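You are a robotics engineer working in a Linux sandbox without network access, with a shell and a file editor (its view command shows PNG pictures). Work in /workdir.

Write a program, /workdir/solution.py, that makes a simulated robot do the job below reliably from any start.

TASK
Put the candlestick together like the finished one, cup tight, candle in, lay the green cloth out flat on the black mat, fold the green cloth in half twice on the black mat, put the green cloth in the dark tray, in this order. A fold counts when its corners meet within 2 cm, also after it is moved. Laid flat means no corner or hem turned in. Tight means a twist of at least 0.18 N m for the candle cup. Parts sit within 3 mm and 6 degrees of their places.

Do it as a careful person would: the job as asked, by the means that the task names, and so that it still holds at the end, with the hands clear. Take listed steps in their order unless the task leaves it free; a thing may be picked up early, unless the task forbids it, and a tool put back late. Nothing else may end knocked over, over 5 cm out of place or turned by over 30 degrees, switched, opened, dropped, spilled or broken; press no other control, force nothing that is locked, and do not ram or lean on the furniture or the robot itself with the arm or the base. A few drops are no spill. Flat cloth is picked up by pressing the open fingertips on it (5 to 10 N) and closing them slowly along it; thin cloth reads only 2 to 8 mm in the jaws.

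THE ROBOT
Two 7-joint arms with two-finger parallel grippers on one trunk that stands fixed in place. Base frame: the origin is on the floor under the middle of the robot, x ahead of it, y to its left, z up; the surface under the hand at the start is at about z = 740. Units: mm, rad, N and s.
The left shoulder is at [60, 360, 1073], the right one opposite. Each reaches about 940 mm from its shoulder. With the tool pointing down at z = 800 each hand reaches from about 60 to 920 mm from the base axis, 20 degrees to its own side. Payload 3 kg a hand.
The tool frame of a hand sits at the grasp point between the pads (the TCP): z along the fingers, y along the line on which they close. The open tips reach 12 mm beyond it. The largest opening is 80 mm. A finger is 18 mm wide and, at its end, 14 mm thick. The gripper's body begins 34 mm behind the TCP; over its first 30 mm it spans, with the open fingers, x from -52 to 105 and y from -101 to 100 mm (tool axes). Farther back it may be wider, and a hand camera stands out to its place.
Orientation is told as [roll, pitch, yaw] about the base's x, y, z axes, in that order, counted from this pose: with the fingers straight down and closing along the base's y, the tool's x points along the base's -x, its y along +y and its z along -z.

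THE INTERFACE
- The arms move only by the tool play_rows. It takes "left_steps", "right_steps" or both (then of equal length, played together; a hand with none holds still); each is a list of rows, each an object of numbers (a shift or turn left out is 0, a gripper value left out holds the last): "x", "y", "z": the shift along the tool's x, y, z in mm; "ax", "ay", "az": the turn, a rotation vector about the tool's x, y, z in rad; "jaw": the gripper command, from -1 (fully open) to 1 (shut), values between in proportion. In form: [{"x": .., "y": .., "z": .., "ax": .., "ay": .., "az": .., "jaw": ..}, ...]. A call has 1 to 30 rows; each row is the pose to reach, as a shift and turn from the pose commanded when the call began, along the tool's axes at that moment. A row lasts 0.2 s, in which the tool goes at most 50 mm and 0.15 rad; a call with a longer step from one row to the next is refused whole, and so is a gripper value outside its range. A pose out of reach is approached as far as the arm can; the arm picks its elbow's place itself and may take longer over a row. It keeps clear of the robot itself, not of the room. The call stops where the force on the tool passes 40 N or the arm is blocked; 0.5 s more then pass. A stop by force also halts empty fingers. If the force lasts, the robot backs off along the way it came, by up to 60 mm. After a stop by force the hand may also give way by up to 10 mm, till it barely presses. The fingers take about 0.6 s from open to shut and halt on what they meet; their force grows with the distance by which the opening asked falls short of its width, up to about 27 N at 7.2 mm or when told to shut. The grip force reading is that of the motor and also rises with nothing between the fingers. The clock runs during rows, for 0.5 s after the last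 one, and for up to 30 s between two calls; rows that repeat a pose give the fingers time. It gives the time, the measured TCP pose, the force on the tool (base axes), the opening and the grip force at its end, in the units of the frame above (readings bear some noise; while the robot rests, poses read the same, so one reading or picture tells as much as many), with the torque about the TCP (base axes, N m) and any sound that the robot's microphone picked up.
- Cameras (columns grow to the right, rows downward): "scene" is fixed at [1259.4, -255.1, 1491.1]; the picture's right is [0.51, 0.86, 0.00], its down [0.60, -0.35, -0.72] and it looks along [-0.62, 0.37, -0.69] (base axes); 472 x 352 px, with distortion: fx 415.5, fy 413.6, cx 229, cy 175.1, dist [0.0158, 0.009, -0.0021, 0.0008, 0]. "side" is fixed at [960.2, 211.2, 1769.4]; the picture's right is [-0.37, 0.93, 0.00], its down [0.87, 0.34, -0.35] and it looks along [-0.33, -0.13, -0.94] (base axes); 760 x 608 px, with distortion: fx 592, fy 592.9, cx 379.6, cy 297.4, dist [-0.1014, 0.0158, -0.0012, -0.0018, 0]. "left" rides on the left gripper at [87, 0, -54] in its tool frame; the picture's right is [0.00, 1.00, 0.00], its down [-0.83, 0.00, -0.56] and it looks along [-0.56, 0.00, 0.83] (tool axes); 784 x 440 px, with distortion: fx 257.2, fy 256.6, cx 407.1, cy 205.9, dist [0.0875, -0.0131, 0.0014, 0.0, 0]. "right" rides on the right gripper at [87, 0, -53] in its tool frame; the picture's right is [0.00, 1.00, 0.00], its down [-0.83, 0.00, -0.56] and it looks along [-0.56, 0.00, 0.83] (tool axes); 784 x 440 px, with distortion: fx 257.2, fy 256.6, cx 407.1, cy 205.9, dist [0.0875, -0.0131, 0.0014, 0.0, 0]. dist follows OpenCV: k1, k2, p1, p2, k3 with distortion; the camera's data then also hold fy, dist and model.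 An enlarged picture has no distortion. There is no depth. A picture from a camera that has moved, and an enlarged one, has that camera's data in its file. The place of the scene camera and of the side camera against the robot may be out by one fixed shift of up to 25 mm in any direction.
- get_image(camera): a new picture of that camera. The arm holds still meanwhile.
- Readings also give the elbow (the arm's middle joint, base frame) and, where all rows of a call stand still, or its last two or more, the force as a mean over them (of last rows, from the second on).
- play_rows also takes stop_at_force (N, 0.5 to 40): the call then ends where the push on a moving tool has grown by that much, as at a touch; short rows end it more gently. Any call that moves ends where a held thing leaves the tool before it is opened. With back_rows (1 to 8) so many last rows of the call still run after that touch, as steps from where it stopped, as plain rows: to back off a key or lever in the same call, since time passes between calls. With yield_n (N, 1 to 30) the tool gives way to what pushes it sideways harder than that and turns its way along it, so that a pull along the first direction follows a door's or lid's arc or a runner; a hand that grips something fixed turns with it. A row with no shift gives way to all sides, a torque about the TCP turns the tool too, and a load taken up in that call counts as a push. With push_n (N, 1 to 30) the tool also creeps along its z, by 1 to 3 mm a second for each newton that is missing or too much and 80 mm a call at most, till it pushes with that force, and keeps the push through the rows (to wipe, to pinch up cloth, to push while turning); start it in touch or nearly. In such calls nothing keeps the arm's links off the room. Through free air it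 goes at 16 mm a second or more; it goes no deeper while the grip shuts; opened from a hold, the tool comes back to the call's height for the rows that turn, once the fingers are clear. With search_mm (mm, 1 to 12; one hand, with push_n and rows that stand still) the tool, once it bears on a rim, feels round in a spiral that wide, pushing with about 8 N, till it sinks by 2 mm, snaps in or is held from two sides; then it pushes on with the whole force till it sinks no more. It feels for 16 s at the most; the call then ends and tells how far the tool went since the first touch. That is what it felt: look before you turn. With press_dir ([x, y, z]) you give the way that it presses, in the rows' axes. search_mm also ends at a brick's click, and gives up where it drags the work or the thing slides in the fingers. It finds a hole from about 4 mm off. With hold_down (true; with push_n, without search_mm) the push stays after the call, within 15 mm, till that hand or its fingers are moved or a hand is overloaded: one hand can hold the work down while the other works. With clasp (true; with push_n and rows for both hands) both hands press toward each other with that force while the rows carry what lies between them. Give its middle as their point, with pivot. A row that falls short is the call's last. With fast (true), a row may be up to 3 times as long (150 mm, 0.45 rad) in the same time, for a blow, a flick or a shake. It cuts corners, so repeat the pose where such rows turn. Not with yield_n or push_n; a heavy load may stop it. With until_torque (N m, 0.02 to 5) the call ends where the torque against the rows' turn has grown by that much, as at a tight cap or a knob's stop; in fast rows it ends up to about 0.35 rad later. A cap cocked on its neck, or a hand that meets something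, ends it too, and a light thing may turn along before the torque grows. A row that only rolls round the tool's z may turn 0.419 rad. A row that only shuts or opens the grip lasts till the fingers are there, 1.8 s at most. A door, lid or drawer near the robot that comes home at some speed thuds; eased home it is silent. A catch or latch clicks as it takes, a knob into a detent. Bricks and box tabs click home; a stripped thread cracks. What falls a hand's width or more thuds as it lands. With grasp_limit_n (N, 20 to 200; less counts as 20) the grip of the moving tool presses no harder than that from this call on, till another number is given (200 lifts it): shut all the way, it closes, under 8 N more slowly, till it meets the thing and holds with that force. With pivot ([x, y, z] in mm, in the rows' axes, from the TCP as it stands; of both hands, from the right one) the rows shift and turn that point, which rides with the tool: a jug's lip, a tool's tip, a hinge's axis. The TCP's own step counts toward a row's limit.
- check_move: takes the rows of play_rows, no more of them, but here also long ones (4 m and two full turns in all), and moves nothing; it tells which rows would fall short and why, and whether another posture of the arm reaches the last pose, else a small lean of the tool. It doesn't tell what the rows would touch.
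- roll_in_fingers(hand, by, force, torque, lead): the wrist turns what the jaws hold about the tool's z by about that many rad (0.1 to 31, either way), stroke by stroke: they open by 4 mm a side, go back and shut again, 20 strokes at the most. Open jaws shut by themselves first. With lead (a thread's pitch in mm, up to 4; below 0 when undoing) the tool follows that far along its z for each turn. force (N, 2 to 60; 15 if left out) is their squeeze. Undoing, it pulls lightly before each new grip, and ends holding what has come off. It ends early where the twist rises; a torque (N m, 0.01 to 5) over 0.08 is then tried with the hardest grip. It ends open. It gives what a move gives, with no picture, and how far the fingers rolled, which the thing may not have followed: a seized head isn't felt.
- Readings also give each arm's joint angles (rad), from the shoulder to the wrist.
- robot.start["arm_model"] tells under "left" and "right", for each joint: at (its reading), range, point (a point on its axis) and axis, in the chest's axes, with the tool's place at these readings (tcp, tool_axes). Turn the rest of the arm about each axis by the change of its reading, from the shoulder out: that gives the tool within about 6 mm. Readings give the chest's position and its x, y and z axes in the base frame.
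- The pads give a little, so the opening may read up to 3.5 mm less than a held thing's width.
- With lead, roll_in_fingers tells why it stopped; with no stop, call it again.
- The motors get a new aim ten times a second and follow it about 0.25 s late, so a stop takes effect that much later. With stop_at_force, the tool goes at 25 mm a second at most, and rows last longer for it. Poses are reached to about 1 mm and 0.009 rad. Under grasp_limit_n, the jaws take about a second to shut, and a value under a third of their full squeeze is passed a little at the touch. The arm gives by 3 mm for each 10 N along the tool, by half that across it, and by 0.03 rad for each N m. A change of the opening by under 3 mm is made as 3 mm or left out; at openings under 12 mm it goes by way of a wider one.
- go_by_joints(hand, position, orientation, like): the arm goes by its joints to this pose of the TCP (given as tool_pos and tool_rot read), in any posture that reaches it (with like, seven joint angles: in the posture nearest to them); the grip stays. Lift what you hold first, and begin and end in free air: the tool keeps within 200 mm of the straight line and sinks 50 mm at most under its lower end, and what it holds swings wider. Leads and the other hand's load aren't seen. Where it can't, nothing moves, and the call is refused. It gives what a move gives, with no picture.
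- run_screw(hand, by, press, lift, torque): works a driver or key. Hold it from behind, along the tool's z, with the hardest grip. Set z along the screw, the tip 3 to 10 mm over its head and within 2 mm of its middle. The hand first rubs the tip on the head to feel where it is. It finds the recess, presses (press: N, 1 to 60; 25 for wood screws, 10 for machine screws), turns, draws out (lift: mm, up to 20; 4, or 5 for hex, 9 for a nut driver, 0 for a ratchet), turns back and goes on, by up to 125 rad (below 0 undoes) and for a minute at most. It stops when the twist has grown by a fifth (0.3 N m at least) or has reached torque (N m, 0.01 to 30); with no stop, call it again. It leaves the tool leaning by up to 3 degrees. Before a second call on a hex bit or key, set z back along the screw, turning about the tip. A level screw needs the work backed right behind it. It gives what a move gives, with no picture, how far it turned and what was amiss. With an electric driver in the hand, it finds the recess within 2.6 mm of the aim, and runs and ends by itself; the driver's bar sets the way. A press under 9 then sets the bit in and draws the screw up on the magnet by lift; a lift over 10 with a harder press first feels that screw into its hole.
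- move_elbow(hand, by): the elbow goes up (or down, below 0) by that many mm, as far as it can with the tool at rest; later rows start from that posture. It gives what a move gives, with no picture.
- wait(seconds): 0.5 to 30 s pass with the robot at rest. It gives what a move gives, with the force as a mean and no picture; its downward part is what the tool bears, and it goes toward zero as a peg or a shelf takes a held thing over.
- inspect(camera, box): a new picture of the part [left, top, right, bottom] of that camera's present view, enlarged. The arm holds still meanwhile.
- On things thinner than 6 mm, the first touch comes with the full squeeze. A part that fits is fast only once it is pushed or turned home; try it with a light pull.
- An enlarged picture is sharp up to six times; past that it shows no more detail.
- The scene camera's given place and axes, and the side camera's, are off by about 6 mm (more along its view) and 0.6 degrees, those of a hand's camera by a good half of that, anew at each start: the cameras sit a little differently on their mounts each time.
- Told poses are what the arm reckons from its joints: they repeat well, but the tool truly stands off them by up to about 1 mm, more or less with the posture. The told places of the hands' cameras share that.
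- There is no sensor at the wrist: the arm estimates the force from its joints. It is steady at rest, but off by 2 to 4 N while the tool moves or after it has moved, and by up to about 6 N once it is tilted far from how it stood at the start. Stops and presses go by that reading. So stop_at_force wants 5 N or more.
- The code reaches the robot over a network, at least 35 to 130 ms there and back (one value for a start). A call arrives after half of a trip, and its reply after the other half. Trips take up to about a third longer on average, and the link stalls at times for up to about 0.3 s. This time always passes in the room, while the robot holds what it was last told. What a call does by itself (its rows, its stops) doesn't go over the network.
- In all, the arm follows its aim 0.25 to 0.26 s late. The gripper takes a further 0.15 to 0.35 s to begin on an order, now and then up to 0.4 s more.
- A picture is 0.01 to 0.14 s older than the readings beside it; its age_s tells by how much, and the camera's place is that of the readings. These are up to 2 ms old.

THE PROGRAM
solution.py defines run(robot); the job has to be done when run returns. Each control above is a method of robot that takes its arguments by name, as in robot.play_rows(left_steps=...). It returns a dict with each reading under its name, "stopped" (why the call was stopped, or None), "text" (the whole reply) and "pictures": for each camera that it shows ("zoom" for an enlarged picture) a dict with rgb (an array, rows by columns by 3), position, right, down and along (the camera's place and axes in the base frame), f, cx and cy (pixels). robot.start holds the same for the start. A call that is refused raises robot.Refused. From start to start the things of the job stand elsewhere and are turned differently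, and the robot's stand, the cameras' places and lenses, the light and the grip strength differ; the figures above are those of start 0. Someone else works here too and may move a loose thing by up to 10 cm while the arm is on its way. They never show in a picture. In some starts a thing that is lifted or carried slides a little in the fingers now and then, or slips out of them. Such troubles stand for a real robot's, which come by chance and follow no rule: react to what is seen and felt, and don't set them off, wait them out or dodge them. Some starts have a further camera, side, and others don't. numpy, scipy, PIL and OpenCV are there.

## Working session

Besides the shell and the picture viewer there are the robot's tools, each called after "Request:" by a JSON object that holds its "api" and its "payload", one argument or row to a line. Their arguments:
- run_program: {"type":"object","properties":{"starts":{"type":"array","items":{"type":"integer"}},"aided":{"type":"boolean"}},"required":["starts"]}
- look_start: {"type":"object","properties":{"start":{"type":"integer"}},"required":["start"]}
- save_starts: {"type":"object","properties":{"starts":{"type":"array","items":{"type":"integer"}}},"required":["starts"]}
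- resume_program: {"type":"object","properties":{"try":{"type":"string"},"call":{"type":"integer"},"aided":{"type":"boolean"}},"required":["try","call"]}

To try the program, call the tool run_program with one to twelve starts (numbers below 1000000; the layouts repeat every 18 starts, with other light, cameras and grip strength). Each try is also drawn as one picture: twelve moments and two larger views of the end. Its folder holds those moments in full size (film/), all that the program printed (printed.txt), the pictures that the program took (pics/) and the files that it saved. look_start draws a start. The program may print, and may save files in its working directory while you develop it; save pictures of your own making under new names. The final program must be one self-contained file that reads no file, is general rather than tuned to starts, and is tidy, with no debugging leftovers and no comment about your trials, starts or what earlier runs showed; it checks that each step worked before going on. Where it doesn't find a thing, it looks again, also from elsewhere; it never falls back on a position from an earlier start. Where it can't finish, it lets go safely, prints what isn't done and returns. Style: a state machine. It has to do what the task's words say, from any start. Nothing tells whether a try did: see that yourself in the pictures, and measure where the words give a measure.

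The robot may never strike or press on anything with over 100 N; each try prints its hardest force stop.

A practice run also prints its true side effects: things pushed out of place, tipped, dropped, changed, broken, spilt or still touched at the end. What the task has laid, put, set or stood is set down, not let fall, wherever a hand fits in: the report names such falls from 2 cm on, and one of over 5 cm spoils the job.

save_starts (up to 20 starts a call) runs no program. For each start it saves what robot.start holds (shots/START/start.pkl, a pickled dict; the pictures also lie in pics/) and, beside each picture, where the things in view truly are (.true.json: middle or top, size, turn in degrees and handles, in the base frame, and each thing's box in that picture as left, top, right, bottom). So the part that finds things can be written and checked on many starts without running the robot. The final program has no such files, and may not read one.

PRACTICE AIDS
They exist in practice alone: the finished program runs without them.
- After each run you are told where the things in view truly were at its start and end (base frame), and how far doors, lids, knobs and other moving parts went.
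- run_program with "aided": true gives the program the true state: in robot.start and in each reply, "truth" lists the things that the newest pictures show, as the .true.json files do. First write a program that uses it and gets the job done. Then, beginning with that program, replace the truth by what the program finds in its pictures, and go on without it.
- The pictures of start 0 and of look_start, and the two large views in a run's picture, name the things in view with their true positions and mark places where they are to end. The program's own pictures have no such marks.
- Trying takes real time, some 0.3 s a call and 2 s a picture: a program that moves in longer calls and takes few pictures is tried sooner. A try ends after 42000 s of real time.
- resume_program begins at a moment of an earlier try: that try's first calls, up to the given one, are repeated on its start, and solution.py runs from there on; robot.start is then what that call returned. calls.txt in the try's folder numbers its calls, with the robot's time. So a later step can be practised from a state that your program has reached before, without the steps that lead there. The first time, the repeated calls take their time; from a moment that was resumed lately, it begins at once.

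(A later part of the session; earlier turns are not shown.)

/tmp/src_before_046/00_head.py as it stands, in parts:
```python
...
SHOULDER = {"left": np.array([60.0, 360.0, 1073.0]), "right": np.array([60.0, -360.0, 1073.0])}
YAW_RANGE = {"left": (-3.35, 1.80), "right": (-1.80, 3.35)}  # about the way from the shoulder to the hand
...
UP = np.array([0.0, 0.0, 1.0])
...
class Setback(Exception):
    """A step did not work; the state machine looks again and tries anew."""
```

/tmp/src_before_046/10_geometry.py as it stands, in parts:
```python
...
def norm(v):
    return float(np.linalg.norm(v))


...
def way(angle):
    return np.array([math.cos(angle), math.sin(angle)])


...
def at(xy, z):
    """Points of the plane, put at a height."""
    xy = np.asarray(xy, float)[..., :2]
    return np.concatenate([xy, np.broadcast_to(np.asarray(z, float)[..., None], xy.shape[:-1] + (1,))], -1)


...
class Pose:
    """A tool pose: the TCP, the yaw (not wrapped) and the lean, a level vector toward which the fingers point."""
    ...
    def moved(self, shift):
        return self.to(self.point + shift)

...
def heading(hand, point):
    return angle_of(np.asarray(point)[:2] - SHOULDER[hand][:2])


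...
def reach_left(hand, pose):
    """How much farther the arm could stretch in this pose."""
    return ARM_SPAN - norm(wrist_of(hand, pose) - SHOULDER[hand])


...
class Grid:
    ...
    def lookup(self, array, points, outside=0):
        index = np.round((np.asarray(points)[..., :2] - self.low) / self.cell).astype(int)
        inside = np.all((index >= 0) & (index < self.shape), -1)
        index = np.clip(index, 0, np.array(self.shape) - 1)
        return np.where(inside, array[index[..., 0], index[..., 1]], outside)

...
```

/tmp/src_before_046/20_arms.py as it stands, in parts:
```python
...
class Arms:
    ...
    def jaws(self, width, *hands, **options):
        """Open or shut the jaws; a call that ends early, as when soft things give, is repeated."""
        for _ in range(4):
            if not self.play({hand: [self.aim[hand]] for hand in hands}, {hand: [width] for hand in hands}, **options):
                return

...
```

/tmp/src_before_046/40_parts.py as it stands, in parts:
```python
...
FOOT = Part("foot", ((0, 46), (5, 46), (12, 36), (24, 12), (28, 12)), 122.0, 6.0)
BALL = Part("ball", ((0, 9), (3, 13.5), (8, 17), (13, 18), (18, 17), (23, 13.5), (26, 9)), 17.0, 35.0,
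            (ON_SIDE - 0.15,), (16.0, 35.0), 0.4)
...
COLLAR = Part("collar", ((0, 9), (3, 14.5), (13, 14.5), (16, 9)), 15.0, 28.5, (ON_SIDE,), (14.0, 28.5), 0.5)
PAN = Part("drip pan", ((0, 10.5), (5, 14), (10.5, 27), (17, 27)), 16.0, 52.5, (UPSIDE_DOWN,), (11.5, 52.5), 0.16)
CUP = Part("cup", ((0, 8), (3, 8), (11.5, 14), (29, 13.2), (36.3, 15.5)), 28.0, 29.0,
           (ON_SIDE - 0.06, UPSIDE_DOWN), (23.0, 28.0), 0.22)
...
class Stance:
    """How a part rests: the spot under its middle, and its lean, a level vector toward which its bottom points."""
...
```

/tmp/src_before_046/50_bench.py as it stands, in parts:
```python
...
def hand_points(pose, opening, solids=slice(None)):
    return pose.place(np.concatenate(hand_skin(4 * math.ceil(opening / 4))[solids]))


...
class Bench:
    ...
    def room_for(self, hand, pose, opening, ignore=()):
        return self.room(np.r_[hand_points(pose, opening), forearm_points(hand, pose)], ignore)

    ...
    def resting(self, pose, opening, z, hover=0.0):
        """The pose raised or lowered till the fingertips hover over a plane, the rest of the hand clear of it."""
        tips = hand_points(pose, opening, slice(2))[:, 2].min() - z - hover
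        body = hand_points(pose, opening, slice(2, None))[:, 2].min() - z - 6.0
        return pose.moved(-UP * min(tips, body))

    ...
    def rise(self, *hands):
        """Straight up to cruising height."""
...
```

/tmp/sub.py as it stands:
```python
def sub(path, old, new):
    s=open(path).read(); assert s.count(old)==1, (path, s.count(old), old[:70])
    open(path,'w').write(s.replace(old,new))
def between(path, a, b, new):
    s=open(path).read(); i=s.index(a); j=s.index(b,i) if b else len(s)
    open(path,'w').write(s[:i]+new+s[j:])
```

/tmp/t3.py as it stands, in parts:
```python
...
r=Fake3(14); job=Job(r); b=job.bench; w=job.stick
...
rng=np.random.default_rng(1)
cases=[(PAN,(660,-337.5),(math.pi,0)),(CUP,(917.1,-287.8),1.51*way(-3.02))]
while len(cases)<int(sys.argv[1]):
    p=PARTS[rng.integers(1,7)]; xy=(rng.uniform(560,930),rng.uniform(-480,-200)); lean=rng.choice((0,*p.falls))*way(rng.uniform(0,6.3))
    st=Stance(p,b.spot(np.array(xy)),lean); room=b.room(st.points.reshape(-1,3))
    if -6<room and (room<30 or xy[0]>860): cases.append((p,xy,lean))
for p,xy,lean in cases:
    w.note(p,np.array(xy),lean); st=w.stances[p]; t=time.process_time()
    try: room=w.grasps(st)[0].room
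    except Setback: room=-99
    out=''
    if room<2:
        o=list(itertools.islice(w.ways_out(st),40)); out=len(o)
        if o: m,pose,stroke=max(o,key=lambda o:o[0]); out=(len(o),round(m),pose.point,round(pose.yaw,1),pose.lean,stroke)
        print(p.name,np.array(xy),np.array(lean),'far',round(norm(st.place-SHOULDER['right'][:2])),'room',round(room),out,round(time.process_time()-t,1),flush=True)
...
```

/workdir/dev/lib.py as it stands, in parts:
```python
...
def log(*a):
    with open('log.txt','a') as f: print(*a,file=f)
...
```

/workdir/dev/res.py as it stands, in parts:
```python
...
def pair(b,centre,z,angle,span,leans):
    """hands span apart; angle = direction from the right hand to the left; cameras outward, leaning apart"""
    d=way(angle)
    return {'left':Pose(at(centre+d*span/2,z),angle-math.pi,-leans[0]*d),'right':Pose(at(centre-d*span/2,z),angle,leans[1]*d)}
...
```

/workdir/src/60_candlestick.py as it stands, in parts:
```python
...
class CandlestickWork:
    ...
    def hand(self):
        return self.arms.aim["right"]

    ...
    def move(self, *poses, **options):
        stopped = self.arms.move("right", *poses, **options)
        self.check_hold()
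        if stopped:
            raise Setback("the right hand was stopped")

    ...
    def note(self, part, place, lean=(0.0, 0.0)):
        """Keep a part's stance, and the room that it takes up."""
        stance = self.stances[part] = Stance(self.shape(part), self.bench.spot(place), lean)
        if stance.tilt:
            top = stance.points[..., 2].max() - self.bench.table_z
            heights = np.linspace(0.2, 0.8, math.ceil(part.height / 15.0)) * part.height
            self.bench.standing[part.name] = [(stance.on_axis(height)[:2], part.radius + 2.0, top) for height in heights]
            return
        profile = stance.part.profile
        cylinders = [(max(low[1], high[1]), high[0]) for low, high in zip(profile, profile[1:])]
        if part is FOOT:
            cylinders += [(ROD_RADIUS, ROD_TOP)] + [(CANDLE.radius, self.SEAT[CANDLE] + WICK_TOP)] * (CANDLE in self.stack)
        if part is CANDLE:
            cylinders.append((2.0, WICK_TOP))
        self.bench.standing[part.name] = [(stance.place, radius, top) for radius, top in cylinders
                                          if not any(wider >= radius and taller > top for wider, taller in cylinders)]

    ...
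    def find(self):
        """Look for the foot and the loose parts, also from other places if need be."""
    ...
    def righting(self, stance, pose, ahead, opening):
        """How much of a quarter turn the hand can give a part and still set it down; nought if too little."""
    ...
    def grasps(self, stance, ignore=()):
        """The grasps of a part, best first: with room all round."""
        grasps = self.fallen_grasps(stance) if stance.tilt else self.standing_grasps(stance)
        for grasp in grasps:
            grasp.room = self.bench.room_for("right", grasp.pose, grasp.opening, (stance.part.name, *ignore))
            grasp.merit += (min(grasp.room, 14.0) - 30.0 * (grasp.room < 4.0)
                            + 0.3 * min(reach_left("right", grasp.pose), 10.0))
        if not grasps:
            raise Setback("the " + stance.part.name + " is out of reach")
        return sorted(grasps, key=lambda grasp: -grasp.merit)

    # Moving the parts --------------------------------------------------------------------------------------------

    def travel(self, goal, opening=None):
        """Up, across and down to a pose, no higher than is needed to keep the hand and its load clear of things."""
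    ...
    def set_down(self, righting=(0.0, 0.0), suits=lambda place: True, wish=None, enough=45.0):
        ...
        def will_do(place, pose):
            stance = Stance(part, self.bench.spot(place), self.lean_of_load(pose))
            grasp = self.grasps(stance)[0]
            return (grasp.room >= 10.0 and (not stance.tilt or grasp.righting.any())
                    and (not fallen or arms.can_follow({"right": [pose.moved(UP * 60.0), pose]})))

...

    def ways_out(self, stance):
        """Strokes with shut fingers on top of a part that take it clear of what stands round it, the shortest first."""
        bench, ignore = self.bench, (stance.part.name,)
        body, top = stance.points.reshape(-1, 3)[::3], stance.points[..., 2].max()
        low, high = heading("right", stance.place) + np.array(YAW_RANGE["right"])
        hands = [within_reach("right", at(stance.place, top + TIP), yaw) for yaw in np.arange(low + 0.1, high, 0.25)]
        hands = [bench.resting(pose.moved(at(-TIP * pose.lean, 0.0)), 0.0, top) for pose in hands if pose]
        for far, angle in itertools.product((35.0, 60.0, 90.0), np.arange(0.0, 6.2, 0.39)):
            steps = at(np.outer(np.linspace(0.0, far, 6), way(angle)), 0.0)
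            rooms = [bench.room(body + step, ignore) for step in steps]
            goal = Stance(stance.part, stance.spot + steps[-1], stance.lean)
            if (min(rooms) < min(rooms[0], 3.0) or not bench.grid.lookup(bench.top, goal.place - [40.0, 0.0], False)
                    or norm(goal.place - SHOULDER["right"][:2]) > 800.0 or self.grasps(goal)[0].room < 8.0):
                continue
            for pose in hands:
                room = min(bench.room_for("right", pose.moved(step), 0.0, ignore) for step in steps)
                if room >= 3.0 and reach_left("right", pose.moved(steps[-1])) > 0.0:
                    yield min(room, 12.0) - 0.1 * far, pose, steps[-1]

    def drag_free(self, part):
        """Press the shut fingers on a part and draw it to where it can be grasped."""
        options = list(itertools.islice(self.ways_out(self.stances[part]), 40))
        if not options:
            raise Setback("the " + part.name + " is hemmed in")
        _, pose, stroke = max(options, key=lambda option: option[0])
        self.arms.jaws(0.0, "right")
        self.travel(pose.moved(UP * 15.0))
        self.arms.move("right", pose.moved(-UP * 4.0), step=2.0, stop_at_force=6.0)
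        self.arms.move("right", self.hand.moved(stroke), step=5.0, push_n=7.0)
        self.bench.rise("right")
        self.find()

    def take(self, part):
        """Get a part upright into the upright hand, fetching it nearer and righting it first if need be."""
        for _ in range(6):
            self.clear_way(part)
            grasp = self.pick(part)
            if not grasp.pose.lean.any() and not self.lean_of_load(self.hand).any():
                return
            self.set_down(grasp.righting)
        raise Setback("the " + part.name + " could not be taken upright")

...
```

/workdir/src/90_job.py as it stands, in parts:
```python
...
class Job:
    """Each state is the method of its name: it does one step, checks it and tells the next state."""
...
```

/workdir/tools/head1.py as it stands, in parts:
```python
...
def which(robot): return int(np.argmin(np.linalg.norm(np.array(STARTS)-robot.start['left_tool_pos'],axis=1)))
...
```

```bash
cd /workdir && python - <<'E'
exec(open('/workdir/tools/sub.py').read())
p='src/60_candlestick.py'
between(p,'''    def ways_out(self, stance):''','''    def take(self, part):''','''    def pressing_poses(self, stance):
        """The roomiest poses that have the shut fingertips on top of a part."""
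        top, out = stance.points[..., 2].max(), heading("right", stance.place)
        leans = [np.zeros(2)] + [tilt * way(out + aside) for tilt in (0.3, 0.55, 0.8) for aside in (0.0, -0.6, 0.6)]
        poses = [self.bench.resting(Pose(at(stance.place - 5.0 * lean, top), out + turn, lean), 0.0, top)
                 for lean in leans for turn in np.arange(*YAW_RANGE["right"], 0.3)]
        rated = [(self.bench.room_for("right", pose, 0.0, (stance.part.name,)), pose)
                 for pose in poses if reach_left("right", pose) > 5.0]
        rated.sort(key=lambda pair: 12.0 * norm(pair[1].lean) - min(pair[0], 15.0))
        return [pose for room, pose in rated if room >= 3.0][:8]

    def way_out(self, stance):
        """A short stroke that takes a part to where it can be grasped, and the pose in which it begins."""
        bench, ignore, poses = self.bench, (stance.part.name,), self.pressing_poses(stance)
        body = stance.points.reshape(-1, 3)[::3]
        for far in (35.0, 60.0, 90.0):
            strokes = [at(np.outer(np.linspace(0.0, far, 6), way(angle)), 0.0) for angle in np.arange(0.0, 6.2, 0.39)]
            rated = [([bench.room(body + step, ignore) for step in steps], steps) for steps in strokes]
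            for rooms, steps in sorted(rated, key=lambda pair: -sum(pair[0])):
                goal = Stance(stance.part, stance.spot + steps[-1], stance.lean)
                if (min(rooms[1:]) < min(rooms[0] + 1.0, 3.0) or norm(goal.place - SHOULDER["right"][:2]) > 830.0
                        or not bench.grid.lookup(bench.top, goal.place - [40.0, 0.0], False)):
                    continue
                pose = next((pose for pose in poses if reach_left("right", pose.moved(steps[-1])) > 0.0 and all(
                    bench.room_for("right", pose.moved(step), 0.0, ignore) >= 3.0 for step in steps)), None)
                if pose and self.grasps(goal)[0].room >= 8.0:
                    return pose, steps[-1]
        raise Setback("the " + stance.part.name + " is hemmed in")

    def drag_free(self, part):
        """Press the shut fingers on a part and draw it to where it can be grasped."""
        pose, stroke = self.way_out(self.stances[part])
        self.arms.jaws(0.0, "right")
        self.travel(pose.moved(UP * 15.0))
        self.arms.move("right", pose.moved(-UP * 4.0), step=2.0, stop_at_force=6.0)
        self.arms.move("right", self.hand.moved(stroke), step=5.0, push_n=7.0, press_dir=(-UP @ pose.axes).tolist())
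        self.bench.rise("right")
        self.find()

''')
sub(p,'''        stance = self.stances[part]
        room = self.grasps(stance)[0].room
        if room >= 4.0:
            return
        for other in [other for other in self.stances if other not in (part, FOOT)]:
            grasp = self.grasps(stance, (other.name,))[0]
            if grasp.room >= 4.0 and self.grasps(self.stances[other])[0].room >= 2.0:
                taken = KDTree(hand_points(grasp.pose, grasp.opening)[:, :2])
''','''        stance = self.stances[part]
        room = self.room_to_grasp(stance)
        if room >= 4.0:
            return
        for other in [other for other in self.stances if other not in (part, FOOT)]:
            if self.room_to_grasp(stance, (other.name,)) >= 4.0 and self.room_to_grasp(self.stances[other]) >= 2.0:
                grasp = self.grasps(stance, (other.name,))[0]
                taken = KDTree(hand_points(grasp.pose, grasp.opening)[:, :2])
''')
sub(p,"if pose and self.grasps(goal)[0].room >= 8.0:","if pose and self.room_to_grasp(goal) >= 8.0:")
sub(p,'''        if not grasps:
            raise Setback("the " + stance.part.name + " is out of reach")
        return sorted(grasps, key=lambda grasp: -grasp.merit)
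''','''        return sorted(grasps, key=lambda grasp: -grasp.merit)

    def room_to_grasp(self, stance, ignore=()):
        return next((grasp.room for grasp in self.grasps(stance, ignore)), -math.inf)
''')
sub(p,'''            grasp = self.grasps(stance)[0]
            return (grasp.room >= 10.0 and (not stance.tilt or grasp.righting.any())
''','''            grasp = next(iter(self.grasps(stance)), None)
            return (grasp and grasp.room >= 10.0 and (not stance.tilt or grasp.righting.any())
''')
sub(p,'''" is hemmed in")''','''" is hemmed in or out of reach")''')
E
cd /tmp/w && python - <<'E'
s=open('/tmp/t3.py').read()
s=s.replace("if -6<room and (room<30 or xy[0]>860)","pts=st.points.reshape(-1,3); d=min(np.linalg.norm(np.maximum(np.maximum(lo-pts,pts-hi),0),axis=1).min() for x,y,z,c in r.boxes for lo,hi in [np.array([x,y,z]).T])\n    if d>0 and not (675<xy[0]<875 and xy[1]<-358) and norm(np.array(xy)-[604.5,-392.5])>46+p.radius and (room<30 or xy[0]>860)")
s=s.replace("xy=(rng.uniform(560,930),rng.uniform(-480,-200))","xy=(rng.uniform(560,945),rng.uniform(-420,-100))")
s=s.replace("""    try: room=w.grasps(st)[0].room
    except Setback: room=-99""","    room=max(w.room_to_grasp(st),-99)")
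s=s.replace("""        o=list(itertools.islice(w.ways_out(st),40)); out=len(o)
        if o: m,pose,stroke=max(o,key=lambda o:o[0]); out=(len(o),round(m),pose.point,round(pose.yaw,1),pose.lean,stroke)""","""        try: pose,stroke=w.way_out(st); out=f'yaw {pose.yaw:.1f} lean {pose.lean} stroke {stroke}'
        except Setback: out='NONE %d'%len(w.pressing_poses(st))""")
open('/tmp/t3.py','w').write(s)
E
python /tmp/t3.py 80
```

```text
drip pan [ 660.  -337.5] [3.1 0. ] far 600 room 0 yaw -1.5 lean [0. 0.] stroke [ 0.4 35.   0. ] 1.9
cup [ 917.1 -287.8] [-1.5 -0.2] far 860 room -5 yaw -1.7 lean [0.5 0. ] stroke [-32.1  14.    0. ] 0.5
collar [ 925.9 -373.9] [ 1.5 -0.5] far 866 room -5 NONE 0 0.6
cup [ 863.5 -323. ] [-0.  0.] far 804 room -5 yaw 0.9 lean [ 0.3 -0.2] stroke [ 0.6 60.   0. ] 2.2
candle [ 931.  -371.8] [-1.6  0.2] far 871 room -99 NONE 0 0.4
cup [ 653.6 -337.8] [2.8 1.4] far 594 room 0 yaw 1.5 lean [0. 0.] stroke [ 0.4 35.   0. ] 1.7
collar [ 680.9 -319.8] [-0. -0.] far 622 room 0 yaw -1.7 lean [0.3 0. ] stroke [ 0.4 35.   0. ] 0.6
drip pan [ 926.5 -370.6] [-0. -0.] far 867 room -5 NONE 0 0.5
cup [ 836.2 -331.6] [0. 0.] far 777 room -5 yaw -1.8 lean [ 0.5 -0.3] stroke [-24.3  25.1   0. ] 1.5
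stem [ 928.6 -114.7] [ 0. -0.] far 903 room -99 yaw -1.5 lean [0.8 0.2] stroke [-90.    1.9   0. ] 1.0
ball [ 900.5 -318.7] [0. 0.] far 842 room -5 yaw -1.8 lean [ 0.5 -0.3] stroke [-22.2  55.7   0. ] 2.7
collar [ 896.7 -286. ] [0. 0.] far 840 room -5 yaw -1.7 lean [0.5 0. ] stroke [-24.3  25.1   0. ] 1.0
collar [ 590.8 -333. ] [-0. -0.] far 531 room -1 yaw 1.6 lean [0.5 0. ] stroke [-13.   32.5   0. ] 0.8
candle [ 859.8 -331.1] [ 0. -0.] far 800 room 0 yaw -1.8 lean [ 0.7 -0.4] stroke [ 0.4 35.   0. ] 2.4
drip pan [ 940.2 -290.1] [-0.  0.] far 883 room -5 yaw -1.7 lean [0.8 0.1] stroke [-62.6  64.7   0. ] 1.6
ball [ 739.7 -332.6] [-0.3  1.4] far 680 room -5 yaw -1.5 lean [0. 0.] stroke [ 0.4 35.   0. ] 1.0
collar [ 851.5 -320. ] [-0.  0.] far 793 room -5 yaw -1.7 lean [ 0.5 -0.3] stroke [23.4 55.2  0. ] 3.2
collar [ 916.5 -419.3] [0.8 1.3] far 859 room -5 NONE 0 0.4
collar [ 895.6 -375.8] [-0.  0.] far 836 room -5 NONE 0 0.8
stem [ 942.1 -406.4] [ 0.7 -1.4] far 883 room -5 NONE 0 0.3
drip pan [ 876.6 -323.9] [-0. -0.] far 817 room -5 yaw -1.8 lean [ 0.7 -0.4] stroke [ 0.6 60.   0. ] 2.3
ball [ 937.7 -185.7] [ 0.7 -1.2] far 895 room -99 yaw -1.6 lean [0.8 0.2] stroke [-82.5  36.    0. ] 0.3
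ball [ 944.4 -267.8] [-0.4  1.4] far 889 room -99 yaw -1.7 lean [0.8 0.1] stroke [-60.    1.3   0. ] 0.3
candle [ 903.1 -107. ] [-1.1  1.2] far 880 room -99 yaw -1.5 lean [0.5 0.2] stroke [-60.    1.3   0. ] 0.4
cup [ 919.3 -277.3] [-0.4 -3.1] far 863 room -5 yaw -1.7 lean [0.5 0.1] stroke [-35.    0.8   0. ] 0.5
collar [ 669.8 -347. ] [ 0.2 -1.6] far 610 room 1 yaw 0.3 lean [ 0.7 -0.4] stroke [ 0.4 35.   0. ] 0.8
candle [ 934.8 -335.1] [ 0. -0.] far 875 room -5 yaw -1.8 lean [ 0.7 -0.4] stroke [-62.6  64.7   0. ] 1.3
drip pan [ 843.  -310.8] [0. 0.] far 785 room -5 yaw -1.7 lean [ 0.3 -0.2] stroke [-24.3  25.1   0. ] 1.3
candle [ 809.5 -335. ] [0. 0.] far 750 room -5 yaw -1.5 lean [0.3 0. ] stroke [ 0.4 35.   0. ] 0.6
drip pan [ 824.8 -311.5] [ 0. -0.] far 766 room 0 yaw -1.7 lean [0.3 0. ] stroke [-13.   32.5   0. ] 0.7
candle [ 919.6 -112.6] [-1.2  1. ] far 895 room -99 yaw -1.5 lean [0.8 0.2] stroke [-82.5  36.    0. ] 0.2
cup [ 891.9 -289.8] [0. 0.] far 835 room -5 yaw -1.7 lean [ 0.3 -0.1] stroke [-13.   32.5   0. ] 0.9
candle [ 806.1 -345.9] [ 0. -0.] far 746 room -5 yaw -1.5 lean [ 0.3 -0.2] stroke [ 0.4 35.   0. ] 0.6
```

```bash
cd /workdir && python - <<'E'
exec(open('/workdir/tools/sub.py').read())
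p='src/60_candlestick.py'
between(p,'''    def pressing_poses(self, stance):''','''    def way_out(self, stance):''','''    def pressing_poses(self, stance):
        """The roomiest poses that have the lowest edge of the shut fingertips on top of a part."""
        bench, top = self.bench, at(stance.place, stance.points[..., 2].max())
        out, rated = heading("right", top), []
        leans = [tilt * way(out + aside) for tilt in (0.3, 0.55, 0.8, 1.0) for aside in (0.0, -0.6, 0.6)]
        for lean, turn in itertools.product([np.zeros(2)] + leans, np.arange(*YAW_RANGE["right"], 0.3)):
            tips = hand_points(Pose(np.zeros(3), out + turn, lean), 0.0, slice(2))
            pose = Pose(top - tips[tips[:, 2] < tips[:, 2].min() + 1.0].mean(0), out + turn, lean)
            if reach_left("right", pose) > 2.0 and bench.resting(pose, 0.0, bench.mat_z + 6.0).point[2] < pose.point[2]:
                rated.append((bench.room_for("right", pose, 0.0, (stance.part.name,)), pose))
        rated.sort(key=lambda pair: 12.0 * norm(pair[1].lean) - min(pair[0], 15.0))
        return [pose for room, pose in rated if room >= 3.0][:8]

''')
sub(p,"norm(goal.place - SHOULDER[\"right\"][:2]) > 830.0","norm(goal.place - SHOULDER[\"right\"][:2]) > 850.0")
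E
cd /tmp/w && sed -i 's/^while len(cases)/cases+=[(COLLAR,(60+f*.96,-360+f*.28),(0,0)) for f in (900,910,920,930,940)]\nwhile len(cases)/' /tmp/t3.py && python /tmp/t3.py 30; cat > /workdir/dev/dragtest.py <<'E'
_run0=run
def run(robot):
    k=which(robot)
    if k%3==0:
        sf=Job.stand_foot; did=[]
        def stand_foot(self):
            r=sf(self); w=self.stick
            if not did:
                did.append(1); far=max((p for p in (BALL,COLLAR,PAN,CUP)),key=lambda p:norm(w.stances[p].place-SHOULDER['right'][:2]))
                for p in {far,PAN}:
                    a=w.stances[p].place; pose,stroke=w.way_out(w.stances[p]); w.drag_free(p); log('DRAG',p.name,a,pose.lean,round(pose.yaw,2),stroke,w.stances[p].place-a,w.stances[p].tilt)
            return r
        Job.stand_foot=stand_foot
    _run0(robot)
E
cd /workdir && python tools/build.py lib dbg stick1 full dragtest
```

```text
drip pan [ 660.  -337.5] [3.1 0. ] far 600 room 0 yaw -1.5 lean [0. 0.] stroke [ 0.4 35.   0. ] 1.7
cup [ 917.1 -287.8] [-1.5 -0.2] far 860 room -5 yaw -1.4 lean [0.5 0. ] stroke [-24.3  25.1   0. ] 0.4
collar [ 924. -108.] [0 0] far 900 room -99 NONE 0 0.2
collar [ 933.6 -105.2] [0 0] far 910 room -99 NONE 0 0.1
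collar [ 943.2 -102.4] [0 0] far 920 room -99 NONE 0 0.1
collar [952.8 -99.6] [0 0] far 930 room -99 NONE 0 0.1
collar [962.4 -96.8] [0 0] far 940 room -99 NONE 0 0.1
collar [ 925.9 -373.9] [ 1.5 -0.5] far 866 room -5 NONE 0 0.3
cup [ 863.5 -323. ] [-0.  0.] far 804 room -5 yaw 0.9 lean [ 0.5 -0.3] stroke [ 0.6 60.   0. ] 3.4
candle [ 931.  -371.8] [-1.6  0.2] far 871 room -99 NONE 0 0.3
cup [ 653.6 -337.8] [2.8 1.4] far 594 room 0 yaw 1.5 lean [0. 0.] stroke [ 0.4 35.   0. ] 2.2
collar [ 680.9 -319.8] [-0. -0.] far 622 room 0 yaw -1.7 lean [0.3 0. ] stroke [ 0.4 35.   0. ] 0.6
drip pan [ 926.5 -370.6] [-0. -0.] far 867 room -5 NONE 0 0.4
cup [ 836.2 -331.6] [0. 0.] far 777 room -5 yaw 1.2 lean [ 0.3 -0.2] stroke [-24.3  25.1   0. ] 1.6
stem [ 928.6 -114.7] [ 0. -0.] far 903 room -99 yaw 0.3 lean [0.8 0.2] stroke [-60.    1.3   0. ] 0.8
ball [ 900.5 -318.7] [0. 0.] far 842 room -5 yaw -1.8 lean [ 0.5 -0.3] stroke [-22.2  55.7   0. ] 3.5
collar [ 896.7 -286. ] [0. 0.] far 840 room -5 yaw -1.4 lean [ 0.5 -0.3] stroke [ 0.4 35.   0. ] 0.9
2770 lines
```

```bash
cd /workdir && sed -i 's/bench.resting(pose, 0.0, bench.mat_z + 6.0).point\[2\] < pose.point\[2\]/bench.resting(pose, 0.0, bench.mat_z).point[2] < pose.point[2]/' src/60_candlestick.py && cd /tmp/w && python /tmp/t3.py 7; cd /workdir && python tools/build.py lib dbg stick1 full dragtest
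```

```text
drip pan [ 660.  -337.5] [3.1 0. ] far 600 room 0 yaw -1.5 lean [0. 0.] stroke [ 0.4 35.   0. ] 1.8
cup [ 917.1 -287.8] [-1.5 -0.2] far 860 room -5 yaw -1.4 lean [0.5 0. ] stroke [-24.3  25.1   0. ] 0.4
collar [ 924. -108.] [0 0] far 900 room -99 NONE 0 0.2
collar [ 933.6 -105.2] [0 0] far 910 room -99 NONE 0 0.2
collar [ 943.2 -102.4] [0 0] far 920 room -99 NONE 0 0.2
collar [952.8 -99.6] [0 0] far 930 room -99 NONE 0 0.2
collar [962.4 -96.8] [0 0] far 940 room -99 NONE 0 0.2
2770 lines
```

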